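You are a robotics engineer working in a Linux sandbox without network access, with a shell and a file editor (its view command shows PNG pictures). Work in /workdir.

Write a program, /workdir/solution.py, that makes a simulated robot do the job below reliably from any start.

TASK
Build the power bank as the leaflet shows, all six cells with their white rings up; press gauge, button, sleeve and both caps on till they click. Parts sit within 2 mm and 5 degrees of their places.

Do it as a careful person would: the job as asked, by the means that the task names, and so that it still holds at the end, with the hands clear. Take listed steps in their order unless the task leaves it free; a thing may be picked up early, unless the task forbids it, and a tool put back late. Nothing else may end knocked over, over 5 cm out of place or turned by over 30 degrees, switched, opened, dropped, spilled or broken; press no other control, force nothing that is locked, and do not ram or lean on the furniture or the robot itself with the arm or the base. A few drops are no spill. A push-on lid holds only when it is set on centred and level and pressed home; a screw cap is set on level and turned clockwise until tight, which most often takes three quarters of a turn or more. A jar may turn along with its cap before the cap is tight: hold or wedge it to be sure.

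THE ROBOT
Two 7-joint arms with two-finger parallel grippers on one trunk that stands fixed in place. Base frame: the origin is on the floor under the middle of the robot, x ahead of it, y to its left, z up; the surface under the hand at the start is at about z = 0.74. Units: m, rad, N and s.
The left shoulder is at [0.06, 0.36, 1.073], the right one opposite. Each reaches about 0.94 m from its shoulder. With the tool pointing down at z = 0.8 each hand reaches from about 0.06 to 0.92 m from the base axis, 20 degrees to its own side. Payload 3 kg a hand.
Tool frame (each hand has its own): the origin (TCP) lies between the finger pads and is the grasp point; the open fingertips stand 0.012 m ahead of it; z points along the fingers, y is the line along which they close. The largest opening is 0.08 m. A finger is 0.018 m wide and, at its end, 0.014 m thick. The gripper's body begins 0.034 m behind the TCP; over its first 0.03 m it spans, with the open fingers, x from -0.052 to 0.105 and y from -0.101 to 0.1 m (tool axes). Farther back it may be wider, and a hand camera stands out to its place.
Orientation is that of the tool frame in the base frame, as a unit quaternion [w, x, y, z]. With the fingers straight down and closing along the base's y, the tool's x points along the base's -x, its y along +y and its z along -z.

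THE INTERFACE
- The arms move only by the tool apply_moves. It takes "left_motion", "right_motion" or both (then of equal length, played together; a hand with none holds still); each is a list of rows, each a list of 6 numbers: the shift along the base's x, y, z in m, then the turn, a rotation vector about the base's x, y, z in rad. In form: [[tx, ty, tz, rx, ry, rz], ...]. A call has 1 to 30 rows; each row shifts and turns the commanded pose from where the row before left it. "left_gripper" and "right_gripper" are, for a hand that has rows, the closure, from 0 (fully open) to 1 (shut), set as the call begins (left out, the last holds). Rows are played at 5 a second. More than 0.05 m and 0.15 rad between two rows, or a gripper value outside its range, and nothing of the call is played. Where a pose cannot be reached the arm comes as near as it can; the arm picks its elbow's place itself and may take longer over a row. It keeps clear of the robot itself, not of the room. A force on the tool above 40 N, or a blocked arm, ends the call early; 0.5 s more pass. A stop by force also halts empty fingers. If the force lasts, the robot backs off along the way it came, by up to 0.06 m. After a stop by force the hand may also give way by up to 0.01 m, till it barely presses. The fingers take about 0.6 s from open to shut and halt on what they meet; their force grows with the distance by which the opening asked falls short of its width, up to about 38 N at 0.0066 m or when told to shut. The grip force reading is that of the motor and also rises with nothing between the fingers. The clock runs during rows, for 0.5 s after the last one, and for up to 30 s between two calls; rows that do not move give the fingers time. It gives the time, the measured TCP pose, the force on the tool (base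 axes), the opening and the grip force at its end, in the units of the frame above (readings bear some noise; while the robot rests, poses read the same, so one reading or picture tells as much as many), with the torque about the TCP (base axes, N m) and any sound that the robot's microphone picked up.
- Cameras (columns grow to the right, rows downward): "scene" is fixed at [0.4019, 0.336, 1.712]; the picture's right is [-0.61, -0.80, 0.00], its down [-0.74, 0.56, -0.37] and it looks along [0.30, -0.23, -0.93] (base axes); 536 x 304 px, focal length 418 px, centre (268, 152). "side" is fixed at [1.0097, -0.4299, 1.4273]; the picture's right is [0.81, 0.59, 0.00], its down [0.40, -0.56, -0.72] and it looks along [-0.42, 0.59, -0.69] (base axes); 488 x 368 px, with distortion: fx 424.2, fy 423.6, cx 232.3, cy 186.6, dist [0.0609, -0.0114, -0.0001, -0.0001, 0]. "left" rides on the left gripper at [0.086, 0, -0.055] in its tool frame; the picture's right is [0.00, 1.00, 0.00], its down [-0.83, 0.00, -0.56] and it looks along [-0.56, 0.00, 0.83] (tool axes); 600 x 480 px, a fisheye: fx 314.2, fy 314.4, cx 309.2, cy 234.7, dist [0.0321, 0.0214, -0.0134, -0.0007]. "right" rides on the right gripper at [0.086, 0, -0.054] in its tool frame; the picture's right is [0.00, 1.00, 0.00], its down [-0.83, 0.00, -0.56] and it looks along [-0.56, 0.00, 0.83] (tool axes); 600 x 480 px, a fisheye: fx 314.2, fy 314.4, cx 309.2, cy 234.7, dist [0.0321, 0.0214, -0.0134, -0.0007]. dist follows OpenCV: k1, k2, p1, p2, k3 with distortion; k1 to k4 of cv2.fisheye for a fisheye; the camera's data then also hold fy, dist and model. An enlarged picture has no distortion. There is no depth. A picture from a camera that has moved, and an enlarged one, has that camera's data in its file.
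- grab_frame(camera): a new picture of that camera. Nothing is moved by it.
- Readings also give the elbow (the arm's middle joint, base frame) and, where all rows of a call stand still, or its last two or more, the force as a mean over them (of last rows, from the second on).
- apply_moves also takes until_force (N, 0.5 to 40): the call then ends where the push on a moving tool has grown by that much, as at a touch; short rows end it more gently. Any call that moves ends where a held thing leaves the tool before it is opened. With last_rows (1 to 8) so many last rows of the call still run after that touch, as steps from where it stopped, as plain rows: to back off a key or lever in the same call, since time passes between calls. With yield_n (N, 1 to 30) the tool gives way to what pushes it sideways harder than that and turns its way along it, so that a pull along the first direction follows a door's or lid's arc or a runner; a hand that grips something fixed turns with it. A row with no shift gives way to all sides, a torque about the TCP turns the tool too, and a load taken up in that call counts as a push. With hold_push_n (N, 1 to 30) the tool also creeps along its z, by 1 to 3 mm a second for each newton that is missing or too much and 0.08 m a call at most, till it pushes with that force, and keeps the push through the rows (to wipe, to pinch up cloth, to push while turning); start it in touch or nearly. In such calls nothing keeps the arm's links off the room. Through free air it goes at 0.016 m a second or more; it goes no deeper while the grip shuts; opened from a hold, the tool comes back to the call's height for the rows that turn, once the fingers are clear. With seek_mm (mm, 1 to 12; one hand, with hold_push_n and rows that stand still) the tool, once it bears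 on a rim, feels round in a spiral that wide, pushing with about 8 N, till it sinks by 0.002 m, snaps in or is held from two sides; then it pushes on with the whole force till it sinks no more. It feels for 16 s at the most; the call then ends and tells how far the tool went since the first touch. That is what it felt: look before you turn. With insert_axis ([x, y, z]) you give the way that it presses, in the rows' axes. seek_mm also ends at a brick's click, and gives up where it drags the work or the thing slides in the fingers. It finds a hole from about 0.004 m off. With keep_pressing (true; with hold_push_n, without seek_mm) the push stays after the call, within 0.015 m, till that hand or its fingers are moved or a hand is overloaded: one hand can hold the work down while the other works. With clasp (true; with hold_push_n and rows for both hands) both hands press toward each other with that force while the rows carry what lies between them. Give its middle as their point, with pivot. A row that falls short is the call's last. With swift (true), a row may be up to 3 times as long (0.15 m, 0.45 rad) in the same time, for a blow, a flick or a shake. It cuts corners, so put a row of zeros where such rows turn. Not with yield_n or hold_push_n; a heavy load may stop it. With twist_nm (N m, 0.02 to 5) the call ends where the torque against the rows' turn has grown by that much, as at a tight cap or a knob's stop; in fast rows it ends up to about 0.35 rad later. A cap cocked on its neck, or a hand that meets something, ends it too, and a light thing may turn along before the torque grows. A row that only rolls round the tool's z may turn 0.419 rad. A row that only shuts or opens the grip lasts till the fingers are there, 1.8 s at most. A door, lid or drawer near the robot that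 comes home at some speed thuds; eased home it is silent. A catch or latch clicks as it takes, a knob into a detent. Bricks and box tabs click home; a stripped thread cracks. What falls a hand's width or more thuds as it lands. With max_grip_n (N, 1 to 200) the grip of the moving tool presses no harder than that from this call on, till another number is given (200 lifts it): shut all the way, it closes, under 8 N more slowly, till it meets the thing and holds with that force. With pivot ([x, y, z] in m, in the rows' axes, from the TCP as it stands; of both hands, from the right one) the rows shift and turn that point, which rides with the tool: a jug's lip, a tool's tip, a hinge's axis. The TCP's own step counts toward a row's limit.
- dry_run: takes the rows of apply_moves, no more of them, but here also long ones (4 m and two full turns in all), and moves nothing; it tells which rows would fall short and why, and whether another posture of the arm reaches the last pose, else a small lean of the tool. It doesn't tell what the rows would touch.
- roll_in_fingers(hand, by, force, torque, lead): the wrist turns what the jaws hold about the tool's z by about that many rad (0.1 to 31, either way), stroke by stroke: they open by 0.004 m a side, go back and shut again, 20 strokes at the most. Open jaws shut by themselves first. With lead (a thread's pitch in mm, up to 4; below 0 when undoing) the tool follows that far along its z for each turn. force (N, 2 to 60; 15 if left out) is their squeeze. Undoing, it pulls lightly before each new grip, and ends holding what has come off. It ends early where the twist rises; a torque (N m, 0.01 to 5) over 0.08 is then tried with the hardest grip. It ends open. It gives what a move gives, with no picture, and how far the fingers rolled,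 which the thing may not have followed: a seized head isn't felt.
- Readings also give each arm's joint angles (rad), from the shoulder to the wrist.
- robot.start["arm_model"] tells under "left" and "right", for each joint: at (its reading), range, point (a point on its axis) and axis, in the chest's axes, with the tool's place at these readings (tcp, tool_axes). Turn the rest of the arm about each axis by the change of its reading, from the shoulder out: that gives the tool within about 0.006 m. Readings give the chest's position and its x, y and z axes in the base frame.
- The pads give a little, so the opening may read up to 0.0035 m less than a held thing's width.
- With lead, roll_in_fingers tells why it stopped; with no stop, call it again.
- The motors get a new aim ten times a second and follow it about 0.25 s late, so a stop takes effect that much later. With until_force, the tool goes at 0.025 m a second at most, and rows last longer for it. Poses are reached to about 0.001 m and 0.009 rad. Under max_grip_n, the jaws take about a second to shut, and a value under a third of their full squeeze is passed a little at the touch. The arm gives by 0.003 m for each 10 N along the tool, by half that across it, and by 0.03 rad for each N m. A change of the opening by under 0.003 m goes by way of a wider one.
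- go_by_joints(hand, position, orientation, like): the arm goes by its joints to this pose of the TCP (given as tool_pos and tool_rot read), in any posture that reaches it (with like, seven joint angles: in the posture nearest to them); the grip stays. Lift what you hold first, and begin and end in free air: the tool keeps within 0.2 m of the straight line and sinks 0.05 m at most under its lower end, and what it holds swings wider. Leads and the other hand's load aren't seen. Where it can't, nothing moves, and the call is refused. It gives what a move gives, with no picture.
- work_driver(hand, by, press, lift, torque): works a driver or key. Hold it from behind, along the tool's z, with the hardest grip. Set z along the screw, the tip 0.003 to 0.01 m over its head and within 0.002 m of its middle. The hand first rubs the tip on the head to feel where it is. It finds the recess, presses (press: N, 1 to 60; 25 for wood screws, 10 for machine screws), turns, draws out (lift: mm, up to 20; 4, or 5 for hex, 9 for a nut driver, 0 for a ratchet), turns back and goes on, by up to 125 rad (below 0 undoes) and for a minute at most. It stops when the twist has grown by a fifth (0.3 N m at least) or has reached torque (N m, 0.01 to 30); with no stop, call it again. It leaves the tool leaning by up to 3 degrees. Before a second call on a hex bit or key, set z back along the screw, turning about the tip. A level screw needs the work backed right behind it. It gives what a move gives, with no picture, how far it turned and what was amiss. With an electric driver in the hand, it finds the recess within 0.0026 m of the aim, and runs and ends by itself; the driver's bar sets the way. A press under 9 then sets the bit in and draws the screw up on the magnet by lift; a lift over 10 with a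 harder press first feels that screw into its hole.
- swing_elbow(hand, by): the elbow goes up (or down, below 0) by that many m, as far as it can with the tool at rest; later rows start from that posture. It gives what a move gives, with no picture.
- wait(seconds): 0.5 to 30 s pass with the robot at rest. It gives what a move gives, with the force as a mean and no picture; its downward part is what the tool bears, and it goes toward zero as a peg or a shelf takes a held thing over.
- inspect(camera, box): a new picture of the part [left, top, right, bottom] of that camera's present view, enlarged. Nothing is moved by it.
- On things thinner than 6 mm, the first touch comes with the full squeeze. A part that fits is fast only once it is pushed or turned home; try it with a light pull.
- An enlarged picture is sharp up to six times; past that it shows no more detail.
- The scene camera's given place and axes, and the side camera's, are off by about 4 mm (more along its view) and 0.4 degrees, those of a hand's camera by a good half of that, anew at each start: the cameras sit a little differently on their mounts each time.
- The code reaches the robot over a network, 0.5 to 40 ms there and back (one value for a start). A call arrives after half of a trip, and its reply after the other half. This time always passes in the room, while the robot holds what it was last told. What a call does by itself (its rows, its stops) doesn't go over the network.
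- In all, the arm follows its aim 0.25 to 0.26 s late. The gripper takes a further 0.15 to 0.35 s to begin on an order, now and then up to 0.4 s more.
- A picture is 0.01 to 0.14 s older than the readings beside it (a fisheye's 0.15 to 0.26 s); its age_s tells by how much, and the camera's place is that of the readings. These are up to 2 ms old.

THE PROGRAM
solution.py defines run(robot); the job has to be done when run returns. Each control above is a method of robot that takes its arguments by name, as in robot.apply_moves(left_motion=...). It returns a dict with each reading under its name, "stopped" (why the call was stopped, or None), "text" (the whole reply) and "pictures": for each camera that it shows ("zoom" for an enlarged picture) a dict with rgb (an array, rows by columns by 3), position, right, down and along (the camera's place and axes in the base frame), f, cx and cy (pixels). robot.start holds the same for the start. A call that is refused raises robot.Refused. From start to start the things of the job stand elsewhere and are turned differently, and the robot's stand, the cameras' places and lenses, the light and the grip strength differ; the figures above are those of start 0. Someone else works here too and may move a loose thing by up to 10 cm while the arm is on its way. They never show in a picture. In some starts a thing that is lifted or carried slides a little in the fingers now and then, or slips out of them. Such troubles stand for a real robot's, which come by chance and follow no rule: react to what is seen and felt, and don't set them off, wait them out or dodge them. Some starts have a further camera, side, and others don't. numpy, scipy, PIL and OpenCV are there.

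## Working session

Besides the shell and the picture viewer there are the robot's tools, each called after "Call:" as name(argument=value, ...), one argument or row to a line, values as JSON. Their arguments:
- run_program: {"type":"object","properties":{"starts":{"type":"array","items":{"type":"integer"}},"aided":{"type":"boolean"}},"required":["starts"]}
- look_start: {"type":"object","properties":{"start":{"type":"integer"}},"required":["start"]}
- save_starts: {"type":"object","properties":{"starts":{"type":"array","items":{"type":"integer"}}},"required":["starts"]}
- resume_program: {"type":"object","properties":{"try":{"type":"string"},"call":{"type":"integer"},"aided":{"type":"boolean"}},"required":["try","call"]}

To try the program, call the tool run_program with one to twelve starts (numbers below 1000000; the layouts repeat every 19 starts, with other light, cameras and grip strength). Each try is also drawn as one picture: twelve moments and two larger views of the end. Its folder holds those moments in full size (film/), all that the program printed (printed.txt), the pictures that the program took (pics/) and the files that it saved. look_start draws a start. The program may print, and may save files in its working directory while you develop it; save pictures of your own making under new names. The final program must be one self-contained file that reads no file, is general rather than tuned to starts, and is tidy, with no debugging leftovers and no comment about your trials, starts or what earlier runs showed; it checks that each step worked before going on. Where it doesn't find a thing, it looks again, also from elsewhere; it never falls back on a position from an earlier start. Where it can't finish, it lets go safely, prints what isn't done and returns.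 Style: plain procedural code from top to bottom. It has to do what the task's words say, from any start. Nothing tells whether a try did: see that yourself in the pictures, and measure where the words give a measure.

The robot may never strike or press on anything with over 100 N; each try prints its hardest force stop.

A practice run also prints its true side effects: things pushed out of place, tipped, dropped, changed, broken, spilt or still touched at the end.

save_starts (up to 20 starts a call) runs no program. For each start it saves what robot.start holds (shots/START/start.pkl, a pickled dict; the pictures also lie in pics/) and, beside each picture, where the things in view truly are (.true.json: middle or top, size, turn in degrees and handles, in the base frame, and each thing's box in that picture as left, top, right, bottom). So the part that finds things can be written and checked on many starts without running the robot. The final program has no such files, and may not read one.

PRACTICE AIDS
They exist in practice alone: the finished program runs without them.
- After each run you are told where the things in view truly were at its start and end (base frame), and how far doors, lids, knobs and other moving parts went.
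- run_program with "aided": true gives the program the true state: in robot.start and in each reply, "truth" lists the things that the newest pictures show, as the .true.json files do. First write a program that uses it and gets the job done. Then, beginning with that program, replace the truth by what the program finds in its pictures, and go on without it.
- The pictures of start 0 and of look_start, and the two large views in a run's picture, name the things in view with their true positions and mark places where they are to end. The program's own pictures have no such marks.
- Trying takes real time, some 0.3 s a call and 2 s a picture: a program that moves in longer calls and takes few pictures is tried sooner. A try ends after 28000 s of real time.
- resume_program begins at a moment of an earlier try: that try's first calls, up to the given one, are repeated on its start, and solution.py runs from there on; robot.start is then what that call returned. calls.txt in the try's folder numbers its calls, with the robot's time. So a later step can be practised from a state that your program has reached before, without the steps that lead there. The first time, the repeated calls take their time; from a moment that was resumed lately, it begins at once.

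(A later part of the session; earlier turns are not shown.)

```bash
cd /workdir && ls && wc -l src/* && cat build.sh && cat src/p7*
```

```text
__pycache__
build.sh
dev
pics
runs
shots
solution.py
src
start0
   101 src/p1_geometry.py
   203 src/p2_shapes.py
   249 src/p3_arms.py
   251 src/p4_fit.py
   398 src/p5_find.py
   330 src/p6_plan.py
   372 src/p7_act.py
   156 src/p8_run.py
  2060 total
#!/bin/sh
cd /workdir; cat src/p*.py "$@" > solution.py; python3 -m py_compile solution.py
# ---------------------------------------------------------------- moving things

def things_at_rest():
    return without(STATE["things"], STATE["held"] and STATE["held"]["thing"])


def carried_points(hand, opening):
    """Points on the gripper and on what it holds, each with the room that it needs on the way."""
    gap, held = float(reading(hand, "finger_gap")), STATE["held"]
    points = gripper_points(min(gap, opening or gap), abs(gap - (opening or gap)) / 2)[:, :3]
    if held:
        points = np.vstack([points, out_of(held["grip"], held["thing"]["shape"]["cloud"])])
    return np.c_[points, np.full(len(points), 14 * MM)]


def shortfall(hand, frames, opening=None):
    """How much higher each of these tool poses has to be for the arm, with what it holds, to pass over everything."""
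    maps = obstacles(things_at_rest())
    return -np.minimum(headroom(maps[PASSING], frames, carried_points(hand, opening)), wrist_room(hand, frames, maps))


def travel(hand, goal, opening=None):
    """Goes to a pose, no higher than is needed to pass over everything; with a load it goes slowly and keeps low."""
    start, loaded = STATE["aim"][hand], bool(STATE["held"])
    frames = np.array([start] + between(hand, start, goal, 0.02, 0.12))
    if loaded:
        frames[:, 2, 3] = min(start[2, 3], goal[2, 3])
    needed = maximum_filter1d(frames[:, 2, 3] + shortfall(hand, frames, opening), 5)
    needed = np.minimum(np.maximum.accumulate(needed), np.maximum.accumulate(needed[::-1])[::-1])
    frames[:, 2, 3] = np.maximum(frames[:, 2, 3], needed)
    if loaded and start[2, 3] > frames[0, 2, 3]:
        frames[:4, 2, 3] = np.maximum(frames[:4, 2, 3], start[2, 3] - 0.02 * np.arange(len(frames[:4])))
    if frames[0, 2, 3] > start[2, 3] + MM:
        move(hand, [[frames[0]]], 0.025)
    descends = frames[-1, 2, 3] > goal[2, 3] + MM
    across = list(frames[1:] if loaded else frames[:0:-2][::-1])
    move(hand, [across] if descends and loaded else [across, [goal]], 0.03 if loaded else 0.045, opening)
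    if descends and loaded:
        move(hand, [[goal]], 5 * MM, until_force=6)


def go_home(hand):
    """Takes an arm back to its waiting place, and into its usual posture."""
    if not is_at(hand, HOME[hand], 0.02, 0.2):
        try:
            travel(hand, HOME[hand])
        except Trouble:
            play(hand, [[0, 0, 0.02, 0, 0, 0]] * int(max(1.0 - tool(hand)[2, 3], 0.02) / 0.02))
    if is_wound(hand) or not is_at(hand, HOME[hand], 0.02, 0.2):
        unwind(hand)


def use(hand):
    """Sends the other arm out of the way, and brings this one into its usual posture if it is far from that."""
    go_home(other(hand))
    if is_wound(hand):
        go_home(hand)
    STATE["hand"] = hand


def viewpoint(hand, thing, rotations, slants):
    """The first tool pose in easy reach from which the camera sees the thing at one of these slants, or None."""
    frames = np.array([pose(middle(thing) + rotation @ ((0.135 + 1.2 * thing["shape"]["radius"]) * np.array(
        [np.sin(slant), 0, -np.cos(slant)]) - STATE["mount"][hand][:3, 3]), rotation) for rotation in rotations for slant in slants])
    rises = np.maximum(shortfall(hand, frames), 0)
    frames[:, 2, 3] += rises
    return next(iter(frames[(rises < 0.1) & (strain(hand, frames) < 1)]), None)


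def go_over(hand, thing, frame, opening=None):
    """Goes where the camera looks down on the thing, with the tool turned as in that pose."""
    goal = viewpoint(hand, thing, [frame[:3, :3]], (0.2, 0.3, 0.4, 0.5, 0.1))
    travel(hand, shifted(frame, 0.07 * UP) if goal is None else goal, opening)


def grip_frame(plan):
    return plan["thing"]["pose"] @ plan["spin"] @ plan["grip"]["tool"]


def examine(hand, thing):
    """Looks closely at a thing, from where the hand is and if need be from the side, and corrects its pose."""
    things, views, before = STATE["things"], [look(hand, [thing], 14 * MM)], middle(thing)
    score = locate(thing, views, (7, 4, 2, 1), things, NEAR)
    if not thing["flat"] or tilt_of(thing["pose"]) > 0.1 or score < 0.5 or thing["name"] == "dust cap":
        lean, yaw = tool_angles(hand, tool(hand))
        aside = viewpoint(hand, thing, [turn(lean) @ yawed(yaw + twist) @ DOWN for twist in (1.3, -1.3, 0.7, -0.7)], (0.55, 0.7))
        if aside is not None:
            travel(hand, aside)
            views.append(look(hand, [thing], 14 * MM))
        score = locate(thing, views, (7, 4, 2, 1), things)
    if thing["shape"]["radius"] < 0.02 and (score < 0.6 or not thing["flat"]):
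        place = np.r_[middle(thing)[:2], 0]
        floor = heights_at(ground([each for each in things if "tray" in each["name"]]), place)
        choose_pose(thing, [shifted(resting(thing["name"], yawed(yaw) @ turn(np.radians([*rest, 0])), floor)["pose"], place)
                            for rest in KINDS[thing["name"]][3] for yaw in np.arange(12) * np.pi / 6], views, (5, 2.5, 1), things)
        score = locate(thing, views, (2, 1), things)
    tell_sides(thing, views, (2, 1), things)
    if score < 0.3:
        STATE["unsure"] = True
        STATE["mistakes"].append((thing["name"], before))
        raise Trouble(f"the {thing['name']} is not where it was")
    thing["views"] = views


def examine_anyhow(thing):
    """Looks closely at a thing with the nearer hand, turned in any way that suits the arm."""
    hand = min(HANDS, key=lambda each: norm(middle(thing) - SHOULDER[each]))
    use(hand)
    out = unit((middle(thing) - SHOULDER[hand]) * [1, 1, 0])
    goal = viewpoint(hand, thing, [turn(np.cross(out, UP) * lean) @ yawed(np.arctan2(out[1], out[0]) + twist) @ DOWN
                                   for lean in (0, 0.3, 0.6) for twist in (0, -0.7, 0.7)], (0.3, 0.5))
    if goal is None:
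        raise Trouble(f"the {thing['name']} is out of reach")
    travel(hand, goal)
    examine(hand, thing)


def approach_way(frame):
    """The most upright direction along which open fingers leave a grip."""
    return unit(UP - frame[:3, 1] * frame[2, 1])


def tips_below(frame, width, thing):
    """How far the fingertips reach down past the lowest point of the thing."""
    return cloud(thing)[:, 2].min() - out_of(frame, gripper_points(width, 0)[:, :3])[:, 2].min()


def take(plan):
    """Grips the thing of a plan and lifts it a little."""
    hand, thing, width = plan["hand"], plan["thing"], plan["grip"]["width"]
    frame = grip_frame(plan)
    hover = max(cloud(thing)[:, 2].max() - frame[2, 3] + 22 * MM, 10 * MM)
    travel(hand, shifted(frame, hover * approach_way(frame)), opening_for(width, plan["margin"]))
    views, close = thing.pop("views"), look(hand, [thing])
    locate(thing, views + [close], (3, 1.5, 0.8), STATE["things"], NEAR)
    if refine([thing], [close], (1.5, 0.8), STATE["things"], STEADY) < 0.25:
        STATE["unsure"] = True
        raise Trouble(f"the {thing['name']} has moved")
    frame = grip_frame(plan)
    shallow = headroom(ground(without(STATE["things"], thing)), frame[None], gripper_points(width, 0))[0] < 0.8 * MM \
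        or thing["shape"]["height"] < 2 * MM and tips_below(frame, width, thing) < MM
    move(hand, [[shifted(frame, hover * approach_way(frame))], [shifted(frame, 1.5 * MM * UP)]], 5 * MM, until_force=6)
    settle(hand, shifted(frame, shallow * MM * UP), 0.7 * MM, 0.6 * MM)
    if shallow:
        lower(hand, 3 * MM, 2, 0.5 * MM)
    send(hand, [STILL] * 5, opening=0)
    gap = float(reading(hand, "finger_gap"))
    if not max(width - 4.5 * MM, MM) < gap < np.ptp(into(frame, cloud(thing))[:, 1]) + 2 * MM:
        send(hand, [STILL] * 4, opening=opening_for(width, plan["margin"]))
        STATE["unsure"] = True
        raise Trouble(f"the fingers missed the {thing['name']}")
    off = inverse(tool(hand)) @ frame
    grip = pose(off[:3, 3] * [1, 0, 1], turn(rotvec(off[:3, :3]) * [0, 1, 0])) @ inverse(plan["grip"]["tool"])
    STATE["held"] = {"hand": hand, "thing": thing, "grip": grip, "width": max(width, gap), "up": frame[2, :3]}
    move(hand, [[shifted(STATE["aim"][hand], 12 * MM * UP)]], 6 * MM)


def check_grip(view, radii):
    """Finds how the held thing sits in the fingers: as it did, unless the view clearly shows that it has slid."""
    held, frame = STATE["held"], view["tool"]
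    kept, slid = [dict(held["thing"], pose=frame @ held["grip"]) for _ in range(2)]
    others, slack = things_at_rest(), IN_GRIP * np.repeat([1, min(1, kept["shape"]["radius"] / 0.04) ** 2], 3)
    kept_score = refine([kept], [view], radii, others, slack, frame[:3, :3])
    slid_score = refine([slid], [view], (7, 4, *radii), others, SLID, frame[:3, :3], tries=150)
    has_slid = kept_score < 0.8 * slid_score and (slid_score - kept_score) * np.sqrt(slid["marks"]) > 2.2
    held["thing"]["pose"] = (slid if has_slid else kept)["pose"]
    held["grip"] = inverse(frame) @ held["thing"]["pose"]


def let_go(hand, margin):
    """Opens the fingers by that margin and draws them back."""
    held, STATE["held"] = STATE["held"], None
    send(hand, [STILL] * 5, opening=opening_for(held["width"], margin))
    frame = tool(hand)
    rise = max(cloud(held["thing"])[:, 2].max() - frame[2, 3] + 22 * MM, 10 * MM)
    move(hand, [[shifted(frame, rise * approach_way(frame))]], 0.01)


def set_down(goal, margin):
    """Sets the held thing down in that pose on the table."""
    held = STATE["held"]
    hand, thing = held["hand"], held["thing"]
    travel(hand, shifted(goal @ inverse(held["grip"]), 0.02 * UP))
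    check_grip(look(hand, [thing], 10 * MM), (2, 1, 0.5))
    frame = goal @ inverse(held["grip"])
    frame[2, 3] += max(tips_below(frame, held["width"], dict(thing, pose=goal)), 0)
    move(hand, [[shifted(frame, 0.02 * UP)]], 4 * MM, until_force=4)
    if not lower(hand, 16 * MM, 4, 4 * MM):
        lower(hand, 7 * MM, 2.5)
    if tool(hand)[2, 3] > frame[2, 3] + 2.5 * MM:
        STATE["mistakes"].append(("place", goal[:3, 3]))
        raise Trouble(f"something is in the way of the {thing['name']}")
    thing["pose"] = shifted(goal, (tool(hand) - frame)[:3, 3] * [1, 1, 0])
    let_go(hand, margin)
    thing["pose"] = settled(thing, thing["pose"])["pose"]


# ---------------------------------------------------------------- putting parts together

def fit_stack(names, views, radii, slack):
    """Fits the named members of the stack to the views; the others move along."""
    group = [thing for thing in STATE["stack"] if names is None or thing["name"] in names]
    before = group[0]["pose"]
    score = refine(group, views, radii, STATE["things"], slack, tries=80)
    for thing in without(STATE["stack"], *group):
        thing["pose"] = group[0]["pose"] @ inverse(before) @ thing["pose"]
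    return score


def aim(step, plan):
    """Brings the held part close over its seat, looks at both, and gives the tool's pose with the part seated."""
    hand, thing, held, base = plan["hand"], plan["thing"], STATE["held"], member(step["base"])
    go_over(hand, base, base["pose"] @ plan["seat"] @ inverse(held["grip"]))
    check_grip(look(hand, [thing], 10 * MM), (2, 1, 0.5, 0.3))
    slid = held["grip"] @ plan["grip"]["tool"]
    if norm(slid[:3, 3]) > step["leeway"] or norm(rotvec(slid[:3, :3])) > 0.2:
        raise Trouble(f"the {thing['name']} has slid in the fingers")
    if fit_stack(None, [look(hand, STATE["stack"], 10 * MM)], (7, 4, 2, 1), LEVEL) < 0.3:
        STATE["unsure"] = True
        raise Trouble("the power bank is not where it was")
    seated = base["pose"] @ plan["seat"] @ inverse(held["grip"])
    travel(hand, shifted(seated, (step["clear"] + 7 * MM) * UP))
    for height in sorted({step["clear"], step["mouth"]}, reverse=True):
        move(hand, [[shifted(seated, (height + 7 * MM) * UP)]], 5 * MM, until_force=5)
        view = look(hand, [thing, *[each for each in STATE["stack"] if each["name"] in step["guides"]]])
        check_grip(view, (1.5, 0.7, 0.3))
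        fit_stack(step["guides"], [view], (2, 1.2, 0.7, 0.3), STEADY)
        seated = base["pose"] @ plan["seat"] @ inverse(held["grip"])
    return seated


def rub(step, hand, seated):
    """Slides the part lightly over its seat in a widening spiral, turning it a little to and fro, till it sinks."""
    frames = [pose(seated[:3, 3] + yawed(25 * share)[0] * share * 2.4 * MM, yawed(0.012 * np.sin(0.9 * number)) @ seated[:3, :3])
              for number, share in enumerate(np.sqrt(np.arange(72) / 72))]
    for first in range(0, len(frames), 6):
        if tool(hand)[2, 3] > seated[2, 3] + step["mouth"] - 0.8 * MM:
            send(hand, np.array(rows_through(tool(hand), frames[first:first + 6])) * [1, 1, 0, 0, 0, 1], hold_push_n=2)
            STATE["aim"][hand] = tool(hand)


def feel_in(step, hand, seated):
    """Touches down at a few likely spots, and rubs round at the last; tells whether the part has sunk into its seat."""
    spots, snaps, left = grid(np.arange(-30, 31), np.arange(-30, 31)) * 0.1 * MM, STATE["snaps"], step["mouth"]
    belief = np.exp(-0.5 * (norm(spots) / (0.6 * MM)) ** 2)
    for attempt in range(4):
        spot = spots[np.argmax(cv2.GaussianBlur(belief.reshape(61, 61), (0, 0), 4))]
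        start, top = STATE["aim"][hand], shifted(seated, [*spot, min(left, step["mouth"]) + 2 * MM])
        send(hand, rows_through(start, [shifted(start, max(top[2, 3] - start[2, 3], 0) * UP), top, top]))
        lower(hand, tool(hand)[2, 3] - seated[2, 3] + 1.7 * MM - step["rest"], 4)
        if attempt == 3 and STATE["snaps"] == snaps and tool(hand)[2, 3] < seated[2, 3] + step["mouth"] + 2.5 * MM:
            rub(step, hand, seated)
        left = tool(hand)[2, 3] - seated[2, 3]
        if STATE["snaps"] == snaps and left < step["mouth"] - 0.8 * MM and (step["clicks"] or left > step["rest"] + 0.8 * MM):
            bear_down(hand, step["push"], seated[2, 3] + step["rest"])
            left = tool(hand)[2, 3] - seated[2, 3]
        if STATE["snaps"] > snaps or left < min(step["rest"] + 1.3 * MM, step["mouth"] - 0.8 * MM):
            for each in STATE["stack"] if attempt == 3 else []:
                each["pose"] = shifted(each["pose"], (tool(hand) - seated)[:3, 3] * [0.7, 0.7, 0])
            return True
        belief *= 1 - 0.8 * np.exp(-0.5 * (norm(spots - (tool(hand) - seated)[:2, 3]) / (0.35 * MM)) ** 2)
    move(hand, [[shifted(tool(hand), (step["clear"] + 7 * MM - left) * UP)]], 5 * MM)
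    return False


def over_part(hand, goal, tips, yaws):
    """The tool pose nearest to the present one with the fingertips at that height (mm) over a part's seat."""
    frames = [goal @ upright_grip(0, 0, tips, yaw, 0)["tool"] for yaw in yaws]
    return max(frames, key=lambda frame: frame[:3, 0] @ tool(hand)[:3, 0] + 3 * (strain(hand, frame) < 1))


def press_home(hand, thing, goal, force):
    """Presses on the middle of a part with the fingertips, up to that force or till it clicks."""
    frame = over_part(hand, goal, thing["shape"]["height"] / MM, (0, 180) if thing["name"] == "top cap" else (90, 270))
    travel(hand, shifted(frame, 0.015 * UP))
    send(hand, [STILL] * 5, opening=0.035 if thing["name"] in ("grey", "red", "blue", "sleeve") else 0.0)
    if lower(hand, 0.018, 3, 1.5 * MM) and tool(hand)[2, 3] < frame[2, 3] + 7 * MM:
        bear_down(hand, force)
    move(hand, [[shifted(frame, 0.02 * UP)]], 0.01)


def square_up(hand, thing, goal, height):
    """Closes the fingers, just over the foot's rim, on a board that has caught on it, one way and then the other."""
    for yaws, half in zip(((90, 270), (0, 180)), thing["shape"]["half"]):
        frame = over_part(hand, goal, height / MM + 0.4, yaws)
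        travel(hand, shifted(frame, 0.012 * UP), 2 * half + 10 * MM)
        move(hand, [[shifted(frame, MM * UP)]], 4 * MM, until_force=4)
        settle(hand, frame, 0.25 * MM, 0.25 * MM)
        send(hand, [STILL] * 5, opening=2 * half - 1.5 * MM)
        send(hand, [STILL] * 5, opening=2 * half + 10 * MM)
        move(hand, [[shifted(frame, 0.015 * UP)]], 0.01)


def sits_right(step, plan):
    """Looks at a part from two places and tells whether it sits in its seat."""
    hand, thing, base = plan["hand"], plan["thing"], member(step["base"])
    views = [look(hand, [thing, base])]
    go_over(hand, thing, tool(hand), None if reading(hand, "finger_gap") > 5 * MM else 0.04)
    views.append(look(hand, [thing, base]))
    thing["pose"] = base["pose"] @ plan["seat"]
    STATE["stack"].append(thing)
    fit_stack(None, views, (3, 1.5, 0.8), (1.5 * MM, 1.5 * MM, *LEVEL[2:5], 0.03))
    STATE["stack"].pop()
    goal, free = thing["pose"], dict(thing)
    seated_score = refine([thing], views, (1.5, 0.8, 0.6), STATE["things"], STEADY)
    free_score = refine([free], views, (7, 4, 1.5, 0.8, 0.6), without(STATE["things"], thing), ASKEW, tries=150)
    rise = np.max(corners(free)[:, 2] - corners(thing)[:, 2])
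    if seated_score > 0.2 and (seated_score > 0.8 * free_score or (rise < 1.8 * MM and norm(middle(free) - middle(thing)) < 2 * MM)):
        return True
    thing["pose"] = free["pose"] if free_score > 0.2 else goal
    return False


def open_joints():
    """How many of the joints in the stack have not snapped together, or have popped apart since."""
    return sum(bool(each["step"].get("clicks")) for each in STATE["stack"]) - STATE["snaps"] + STATE["pops"]


def push_sleeve_down(hand, lift):
    """Grips the sleeve well below the top cap, lifts it by that much and pushes it onto the foot."""
    frame, snaps = over_part(hand, member("sleeve")["pose"], 55, (90, 270)), STATE["snaps"]
    travel(hand, shifted(frame, 0.055 * UP), 0.066)
    move(hand, [[frame]], 8 * MM, until_force=5)
    send(hand, [STILL] * 7, opening=0)
    if STATE["snaps"] == snaps:
        send(hand, [[0, 0, lift, 0, 0, 0], STILL, STILL])
        bear_down(hand, 9)
    send(hand, [STILL] * 5, opening=0.066)
    move(hand, [[shifted(frame, 0.055 * UP)]], 0.012)


def close_joints(hand):
    """Snaps together again what a push has popped apart; most likely that is the sleeve, else one of the last parts."""
    names = [each["name"] for each in STATE["stack"]]
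    last = STATE["stack"][-2:] if "dust cap" in names else STATE["stack"][-1:]
    for attempt in range(4):
        if open_joints() > 0 and "sleeve" in names:
            push_sleeve_down(hand, 3 * MM * (attempt % 2))
        if open_joints() > 0:
            press_home(hand, last[attempt % len(last)], last[attempt % len(last)]["pose"], 15 + 3 * attempt)
    if open_joints() > 0:
        print("A joint has popped apart and has not clicked again.")
    STATE["snaps"] += open_joints()


def insert(step, plan):
    """Puts the held part into its seat, presses it home if it has to click, and checks it."""
    hand, thing, base = plan["hand"], plan["thing"], member(step["base"])
    snaps = STATE["snaps"]
    if step["rest"] < step["mouth"]:
        if not any(feel_in(step, hand, aim(step, plan)) for _ in range(3)):
            raise Trouble(f"the {thing['name']} doesn't go in")
    else:
        seated = aim(step, plan)
        seated[2, 3] = corners(base)[:, 2].max() + 12.6 * MM
        move(hand, [[shifted(seated, MM * UP)]], 3 * MM, until_force=4)
        settle(hand, seated, 0.25 * MM, 0.45 * MM)
    let_go(hand, TIGHT if thing["name"] == "cell" else ROOMY)
    for attempt in range(3):
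        if attempt and step["rest"] >= step["mouth"]:
            square_up(hand, thing, base["pose"] @ plan["seat"], step["mouth"])
        elif (attempt or step["clicks"]) and STATE["snaps"] == snaps:
            press_home(hand, thing, base["pose"] @ plan["seat"], (15 if step["clicks"] else 7) + 3 * attempt)
        right, clicked = sits_right(step, plan), step["clicks"] and STATE["snaps"] > snaps
        if clicked or right and (attempt == 2 or not step["clicks"]):
            if step["clicks"] and not clicked:
                print(f"The {thing['name']} is pressed home, but no click was heard.")
                STATE["snaps"] += 1
            thing.update(step=step, pose=thing["pose"] if right else base["pose"] @ plan["seat"])
            STATE["stack"].append(thing)
            return close_joints(hand)
    raise Trouble(f"the {thing['name']} doesn't sit right")
```

```bash
cd /workdir && cat src/p8* && cat src/p3*
```

```text
# ---------------------------------------------------------------- the job

def new_step(name, base, place, mouth, grips, turns=(0, 180), rest=0.0, clear=0.0, leeway=3.0, push=10.0, guides=None,
             clicks=False):
    """A step of the leaflet; lengths in mm.

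    The part goes to that place of its base. Mouth, rest and clear are heights over this seat: where it begins to go in,
    where the fingers let it go, and where it is clear of the stack. It may slide in the fingers by the leeway, and they
    push it in with that force at the most. The guides are the parts by which its seat is found.
    """
    seats = np.array([pose(np.array(place) * MM, yawed(np.radians(yaw))) for yaw in turns])
    return {"name": name, "base": base, "seats": seats, "mouth": mouth * MM, "rest": rest * MM, "clear": max(clear, mouth) * MM,
            "leeway": leeway * MM, "push": push, "grips": [upright_grip(*grip) for grip in grips], "guides": guides or [base],
            "clicks": clicks}


def edge_grips(width, length, *heights):
    return [(0, 0, tips, yaw, size, 0.5 * number + (yaw == 0))
            for number, tips in enumerate(heights) for yaw, size in ((90, width), (0, length))]


def leaflet_steps():
    """The cells go in in an order, and with the fingers turned and set off, so that these pass the cells already there."""
    cells = [(-10.5, 0, 180, 0), (10.5, 0, 0, 2), (-10.5, 21, 90, 2), (-10.5, -21, -90, 2), (10.5, 21, 45, 5), (10.5, -21, -45, 5)]
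    green = new_step("green", "foot", (0, 0, 3), 7, edge_grips(44, 65, -2.0, 0.5), rest=7.5, leeway=2)
    return [
        {"name": "foot", "next": green},
        green,
        new_step("grey", "foot", (0, 0, 4.9), 5.1, edge_grips(44, 65, 6.5), leeway=2),
        *[new_step("cell", "grey", (x, y, 1.6), 10, [(offset, 0, 49, 0, 18.3)], turns=[outward], leeway=2.5)
          for x, y, outward, offset in cells],
        new_step("red", "grey", (0, 0, 58.6), 8, edge_grips(44, 65, 1.8, 5.8), guides=["cell", "grey"], leeway=5),
        new_step("yellow", "red", (0, 0, 9.6), 5.6, edge_grips(43, 64, -1.9, 0.4), rest=1.9, leeway=2),
        new_step("blue", "red", (0, 0, 10.7), 4.5, [(0, 23, 5.5, 90, 15.4), (0, 23, 5.5, 0, 8, 1), (0, 0, 0.4, 90, 43, 2)],
                 guides=["red", "yellow"]),
        new_step("gauge", "blue", (0, 0, 1.6), 2, [(0, 0, 3.5, 90, 26), (0, 0, 5.8, 90, 26, 0.7)], leeway=2, clicks=True),
        new_step("button", "blue", (*SWITCH_PLACE, 4.8), 2.7, [(0, 0, 2.5, 0, 10), (0, 0, 5.8, 0, 10, 0.7)],
                 turns=(90, 270), leeway=2, clicks=True),
        new_step("sleeve", "foot", (0, 0, 4), 6, edge_grips(52.3, 73.3, 66), clear=87, leeway=8, clicks=True),
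        new_step("top cap", "sleeve", (0, 0, 76), 10.5, edge_grips(52.2, 73.2, 4), rest=1.3, leeway=3.5, push=5, clicks=True),
        new_step("dust cap", "blue", (*PORT_PLACE, 6.2), 6.5, [(0, 0, 10.5, 90, 12), (0, 0, 10.5, 0, 4, 1)],
                 rest=1.7, push=7, guides=["blue", "top cap"], clicks=True),
    ]


def is_in_reach(plan):
    """Asks the arm whether it can follow a plan, and notes the pose that it can't take."""
    hand, goals = plan["hand"], []
    for frame in (grip_frame(plan), plan["goal"] @ plan["grip"]["tool"]):
        goals += [shifted(frame, 0.07 * UP), frame, shifted(frame, 0.07 * UP)]
        if not reaches(hand, goals):
            STATE["failures"].append((hand, frame, 5.0))
            return False
    return True


def do_step(step):
    """Moves things till the step's part is in its place."""
    for _ in range(24):
        targets = [thing for thing in loose_things() if thing["name"] == step["name"]]
        plan = next_transfer(step, targets) if targets else None
        if not plan:
            unexamined = [thing for thing in targets if "views" not in thing]
            if not unexamined:
                STATE["unsure"] = True
                raise Trouble(f"there is no way to take the {step['name']}" if targets else f"the {step['name']} was not found")
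            examine_anyhow(unexamined[0])
            continue
        hand, thing = plan["hand"], plan["thing"]
        use(hand)
        if not is_in_reach(plan):
            continue
        STATE["trying"] = [(hand, grip_frame(plan), 0.7)]
        if not any(view["hand"] == hand for view in thing.get("views", [])):
            go_over(hand, thing, grip_frame(plan), opening_for(plan["grip"]["width"], plan["margin"]))
            examine(hand, thing)
            continue
        take(plan)
        if "seat" in plan:
            insert(step, plan)
            return
        set_down(plan["goal"], plan["put_margin"])
        if thing["name"] == step["name"] == "foot" and tilt_of(thing["pose"]) < 0.1:
            go_over(hand, thing, tool(hand))
            examine(hand, thing)
            if thing["flat"] and tilt_of(thing["pose"]) < 0.1:
                thing["step"] = step
                STATE["stack"].append(thing)
                return
    raise Trouble(f"the {step['name']} doesn't come nearer to its place")


def free_hand():
    """Sets down what is held on a free place: flat, or else with the tool leaning as it did when it took it."""
    held = STATE["held"]
    hand, thing, maps = held["hand"], held["thing"], obstacles(things_at_rest())
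    move(hand, [[shifted(tool(hand), 0.015 * UP)]], 5 * MM)
    maps[TIGHT] = np.where(maps[TIGHT] < TABLE_Z + 6 * MM, maps[TIGHT] - 3 * MM, maps[TIGHT])
    axis = np.argmax(np.abs(thing["pose"][2, :3]))
    for upward in (np.eye(3)[axis] * np.sign(thing["pose"][2, axis]), held["up"] @ held["grip"][:3, :3]):
        pick = {"hand": hand, "grip": {"tool": inverse(held["grip"]), "width": held["width"]}, "cost": 0.0}
        for plan in transfers([pick], *free_places(thing, upward, STATE["things"], []), maps):
            if reaches(hand, [plan["goal"] @ pick["grip"]["tool"]]):
                return set_down(plan["goal"], plan["put_margin"])
    raise Trouble(f"there is no free place for the {thing['name']}")


def clear_hands():
    """Leaves both hands empty and away from the table."""
    for attempt in range(4):
        try:
            if STATE["held"] and attempt < 3:
                free_hand()
            elif STATE["held"]:
                STATE["unsure"], hand = True, STATE["held"]["hand"]
                lower(hand, tool(hand)[2, 3] - TABLE_Z, 3, 4 * MM)
                let_go(hand, TIGHT)
            for hand in (STATE["hand"], other(STATE["hand"])):
                go_home(hand)
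            return
        except (Trouble, STATE["robot"].Refused) as trouble:
            print(f"While clearing the hands: {trouble}.")


def steps_left(steps):
    return without(steps, *[thing["step"] for thing in STATE["stack"]])


def build(steps):
    """Does the steps in their order, each again after a setback, till they are done or one has failed too often."""
    setbacks = {id(step): 0 for step in steps}
    while steps_left(steps) and max(setbacks.values()) < 7:
        step = steps_left(steps)[0]
        try:
            if STATE["unsure"] or setbacks[id(step)] > 1:
                survey()
                step = steps_left(steps)[0]
            do_step(step)
            print(f"The {step['name']} is in place.")
        except (Trouble, STATE["robot"].Refused) as trouble:
            print(f"Trouble with the {step['name']}: {trouble}.")
            setbacks[id(step)] += 1
            STATE["failures"] += STATE.pop("trying", [])
            clear_hands()


def run(robot):
    begin(robot)
    for hand in HANDS:
        move(hand, [[HOME[hand]]], opening=0.08)
        calibrate(hand)
    steps = leaflet_steps()
    build(steps)
    clear_hands()
    left = ", ".join(step["name"] for step in steps_left(steps))
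    print(f"Not done: {left}." if left else "The power bank is built.")
# ---------------------------------------------------------------- the arms

SHOULDER = {"left": np.array([0.06, 0.36, 1.073]), "right": np.array([0.06, -0.36, 1.073])}
SIDE = {"left": 1.0, "right": -1.0}
HOME = {hand: pose([0.40, SIDE[hand] * 0.45, 1.02], DOWN) for hand in HANDS}
UPPER_ARM, FOREARM, WRIST_OFFSET, WRIST_RADIUS = 0.3266, 0.3928, 0.088, 0.06
EASY_POSTURE = [0.0, -0.57, -0.2, 2.75, -0.15, 0.95, -0.15]
STILL = [0.0] * 6


def other(hand):
    return "right" if hand == "left" else "left"


def reading(hand, name):
    return np.array(STATE["reply"][f"{hand}_{name}"])


def tool(hand):
    w, x, y, z = reading(hand, "tool_rot")
    return pose(reading(hand, "tool_pos"), Rotation.from_quat([x, y, z, w]).as_matrix())


def arm_shape(hand, frames):
    """For tool poses: the place of the flange, that of the wrist, and the direction of the forearm."""
    along = frames[..., :3, 2]
    wrist = flange = frames[..., :3, 3] - 0.207 * along
    for _ in range(5):
        span = wrist - SHOULDER[hand]
        distance, out = norm(span), unit(span)
        cosine = (FOREARM ** 2 + distance ** 2 - UPPER_ARM ** 2) / (2 * FOREARM * distance)
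        dip = (np.arccos(np.clip(cosine, -1, 1)) + 0.2116)[..., None]
        forearm = out * np.cos(dip) - unit(UP - out * out[..., 2:]) * np.sin(dip)
        wrist = flange - WRIST_OFFSET * unit(forearm - along * np.sum(forearm * along, -1, keepdims=True))
    return flange, wrist, forearm


def strain(hand, frames):
    """How hard tool poses are for an arm: under 1 where it is at ease, infinite where they are out of its reach."""
    flange, wrist, forearm = arm_shape(hand, frames)
    along, ahead, across = frames[..., :3, 2], -frames[..., :3, 0], flange - wrist
    roll = wrapped(0.785 - SIDE[hand] * np.arctan2(np.sum(np.cross(across, ahead) * along, -1), np.sum(across * ahead, -1)))
    distance, bend = norm(wrist - SHOULDER[hand]), np.sum(forearm * along, -1)
    effort = 1.5 * (np.abs(roll) > 2.62) + (bend > 0.97) + (distance > 0.714) + 15 * np.maximum(distance - 0.66, 0)
    return np.where((distance < 0.719) & (distance > 0.3), effort, np.inf)


def wrist_points(hand, frames):
    """For tool poses: where the middles of the wrist and of the forearm's end may be, whichever way the wrist bends."""
    flange, wrist, forearm = arm_shape(hand, frames)
    along, out = frames[..., :3, 2], unit((flange - SHOULDER[hand]) * [1, 1, 0])
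    across = out - (along - UP) * np.sum(out * along, -1, keepdims=True) / (1 - along[..., 2:])
    return np.stack([flange, wrist, wrist - 0.1 * forearm, flange - WRIST_OFFSET * across], -2)


def tool_angles(hand, frame):
    """The tool's lean from straight down, and its yaw counted the way the last joint has to turn."""
    lean = swing(-UP, frame[:3, 2])
    level = turn(-lean) @ frame[:3, :3] @ DOWN
    out = frame[:3, 3] - SHOULDER[hand]
    middle = np.arctan2(out[1], out[0]) - SIDE[hand] * 0.785
    return lean, middle + wrapped(np.arctan2(level[1, 0], level[0, 0]) - middle)


def between(hand, start, goal, stride=0.04, twist=0.14):
    """Tool poses that lead from one pose to another, the last one included."""
    (lean0, yaw0), (lean1, yaw1) = tool_angles(hand, start), tool_angles(hand, goal)
    shift = goal[:3, 3] - start[:3, 3]
    count = int(np.ceil(max(norm(shift) / stride, (abs(yaw1 - yaw0) + norm(lean1 - lean0)) / twist, 1)))
    return [pose(start[:3, 3] + part * shift,
                 turn(lean0 + part * (lean1 - lean0)) @ yawed(yaw0 + part * (yaw1 - yaw0)) @ DOWN)
            for part in np.arange(1, count + 1) / count]


def rows_through(start, frames):
    rows = []
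    for frame in frames:
        rows.append(np.r_[frame[:3, 3] - start[:3, 3], rotvec(frame[:3, :3] @ start[:3, :3].T)])
        start = frame
    return rows


def note(reply):
    """Keeps the readings of a reply, and counts how often joints have snapped together and popped apart."""
    sounds = " ".join(line for line in reply["text"].splitlines() if "heard" in line)
    STATE["snaps"] += sounds.count("snap")
    STATE["pops"] += sounds.count("pop")
    if "left_tool_pos" in reply:
        STATE["reply"] = reply
    return reply


def reaches(hand, goals):
    """Whether the arm can go through these poses from where it is."""
    frames = [STATE["aim"][hand]]
    for goal in goals:
        frames += between(hand, frames[-1], goal, 0.2, 0.7)
    rows = [row.tolist() for row in rows_through(frames[0], frames[1:])][:30]
    return "fall short" not in STATE["robot"].dry_run(**{f"{hand}_motion": rows})["text"]


def send(hand, rows, opening=None, **options):
    """Plays rows, and keeps track of the pose that the arm was last told to take and of what it holds."""
    if opening is not None:
        options[f"{hand}_gripper"] = float(np.clip(1 - opening / 0.08, 0, 1))
    options[f"{hand}_motion"] = [[float(value) for value in row] for row in rows]
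    reply = note(STATE["robot"].apply_moves(**options))
    now, aims = tool(hand), [STATE["aim"][hand]]
    for row in np.repeat(np.array(rows) / 10, 10, 0):
        aims.append(pose(aims[-1][:3, 3] + row[:3], turn(row[3:]) @ aims[-1][:3, :3]))
    aim = min(aims[::-1], key=lambda each: norm(each[:3, 3] - now[:3, 3])) if reply["stopped"] else aims[-1]
    shift, twist = now[:3, 3] - aim[:3, 3], rotvec(now[:3, :3] @ aim[:3, :3].T)
    weight = 1.0 if norm(shift) > 2.5 * MM or norm(twist) > 0.03 else 0.25
    if not reply["stopped"] and norm(reading(hand, "contact_force")) > 6:
        weight = 0.0
    STATE["aim"][hand] = pose(aim[:3, 3] + weight * shift, turn(weight * twist) @ aim[:3, :3])
    held = STATE["held"]
    if held and held["hand"] == hand:
        held["thing"]["pose"] = now @ held["grip"]
        if reading(hand, "finger_gap") < max(held["width"] - 6 * MM, held["width"] / 4):
            STATE.update(held=None, unsure=True)
            raise Trouble(f"the {held['thing']['name']} is not between the fingers")
    return reply["stopped"]


def play(hand, rows, opening=None, **options):
    """Plays any number of rows, up to a stop, and tells what stopped them."""
    for first in range(0, len(rows), 30):
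        stopped = send(hand, rows[first:first + 30], opening if first == 0 else None, **options)
        if stopped:
            return stopped
    return None


def is_at(hand, goal, distance=3 * MM, angle=0.03):
    miss = inverse(goal) @ tool(hand)
    return norm(miss[:3, 3]) < distance and norm(rotvec(miss[:3, :3])) < angle


def move(hand, legs, stride=0.04, opening=None, **options):
    """Goes through the legs, each a list of poses, with a pause after each, and checks that the tool got to the end."""
    for _ in range(3):
        rows, frames = [], [STATE["aim"][hand]]
        for leg in legs:
            frames = frames[-1:]
            for goal in leg:
                frames += between(hand, frames[-1], goal, stride)
            rows += rows_through(frames[0], frames[1:]) + [STILL]
        stopped = play(hand, rows + [STILL], opening, **options)
        if stopped:
            STATE["unsure"] = True
            raise Trouble(f"the {hand} arm was stopped: {stopped}")
        if is_at(hand, frames[-1]):
            return
        if not is_at(hand, frames[-1], 0.03, 0.2):
            break
        legs, opening = [frames[-1:]], None
    raise Trouble(f"the {hand} arm fell short")


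def settle(hand, goal, across, height):
    """Brings the tool within these distances of a pose close by, in small steps."""
    for _ in range(14):
        now = tool(hand)
        shift, twist = goal[:3, 3] - now[:3, 3], rotvec(goal[:3, :3] @ now[:3, :3].T)
        if np.abs(shift[:2]).max() < across and abs(shift[2]) < height and abs(twist[2]) < across / 0.04:
            break
        send(hand, [0.6 * np.r_[shift, twist], STILL])


def lower(hand, depth, force, stride=0.8 * MM):
    """Goes down by that much at the most, till the push has grown by that force; tells whether it has."""
    count = int(np.ceil(max(depth, 0.1 * MM) / stride))
    return bool(play(hand, [[0, 0, -max(depth, 0) / count, 0, 0, 0]] * count + [STILL] * 2, until_force=force))


def bear_down(hand, limit, floor=0.0):
    """Pushes down in small steps, giving way sideways, till a snap, that force or that height of the tool."""
    snaps = STATE["snaps"]
    for _ in range(30):
        force = reading(hand, "contact_force")
        if STATE["snaps"] > snaps or force[2] > limit or tool(hand)[2, 3] < floor:
            return
        send(hand, [[*(0.1 * MM * force[:2]), -0.6 * MM, 0, 0, 0], STILL])


def is_wound(hand):
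    """Whether the arm has wound itself far round about its upper arm or its forearm."""
    return np.abs(reading(hand, "joint angles")[[0, 2, 4]]).max() > 1.8


def unwind(hand):
    """Brings an arm to its waiting place in an easy posture."""
    note(STATE["robot"].go_by_joints(hand=hand, position=HOME[hand][:3, 3].tolist(), orientation=[0, 0, 1, 0],
                                     like=EASY_POSTURE))
    STATE["aim"][hand] = tool(hand)


# ---------------------------------------------------------------- the cameras

def camera_frame(picture):
    axes = np.array([picture["right"], picture["down"], picture["along"]]).T
    return pose(picture["position"], Rotation.from_matrix(axes).as_matrix())


def lens_pixels(hand, frame, points):
    """Where points lie in the whole picture of a hand camera with the tool at that pose."""
    lens = STATE["lens"][hand]
    local = into(frame @ STATE["mount"][hand], points)
    radius = np.maximum(norm(local[:, :2]), 1e-9)
    angle = np.arctan2(radius, local[:, 2])
    if lens.get("model") == "fisheye":
        spread = angle * (1 + sum(k * angle ** (2 * i + 2) for i, k in enumerate(lens["dist"])))
    else:
        spread = np.tan(np.minimum(angle, 1.4))
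    return [lens["cx"], lens["cy"]] + lens["f"] * local[:, :2] * (spread / radius)[:, None]


def shoot(hand, points):
    """An enlarged picture of the region of these points."""
    pixels = lens_pixels(hand, tool(hand), points)
    size = STATE["lens"][hand]["rgb"].shape[1::-1]
    low, high = pixels.min(0), pixels.max(0)
    grow = np.maximum(100 - (high - low), 0) / 2
    low, high = np.maximum(low - grow, 0), np.minimum(high + grow, size)
    if (high - low).min() < 30:
        raise Trouble(f"the {hand} camera doesn't see the place")
    box = [int(value) for value in np.r_[low, high]]
    picture = note(STATE["robot"].inspect(camera=hand, box=box))["pictures"]["zoom"]
    return {"rgb": picture["rgb"], "f": picture["f"], "centre": np.array([picture["cx"], picture["cy"]]),
            "hand": hand, "gap": float(reading(hand, "finger_gap")),
            "tool": camera_frame(picture) @ inverse(STATE["given_mount"][hand])}


def look(hand, things, margin=6 * MM):
    return shoot(hand, np.vstack([corners(thing) + margin * unit(corners(thing) - middle(thing)) for thing in things]))


def begin(robot):
    STATE.clear()
    STATE.update(robot=robot, reply=robot.start, aim={}, lens={}, mount={}, given_mount={}, white={}, snaps=0, pops=0,
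                 surveys=0, things=[], stack=[], held=None, hand="left", unsure=True, mistakes=[], failures=[])
    for hand in HANDS:
        picture = robot.start["pictures"].get(hand) or robot.grab_frame(camera=hand)["pictures"][hand]
        STATE["aim"][hand] = tool(hand)
        STATE["lens"][hand] = picture
        STATE["mount"][hand] = STATE["given_mount"][hand] = inverse(tool(hand)) @ camera_frame(picture)
```

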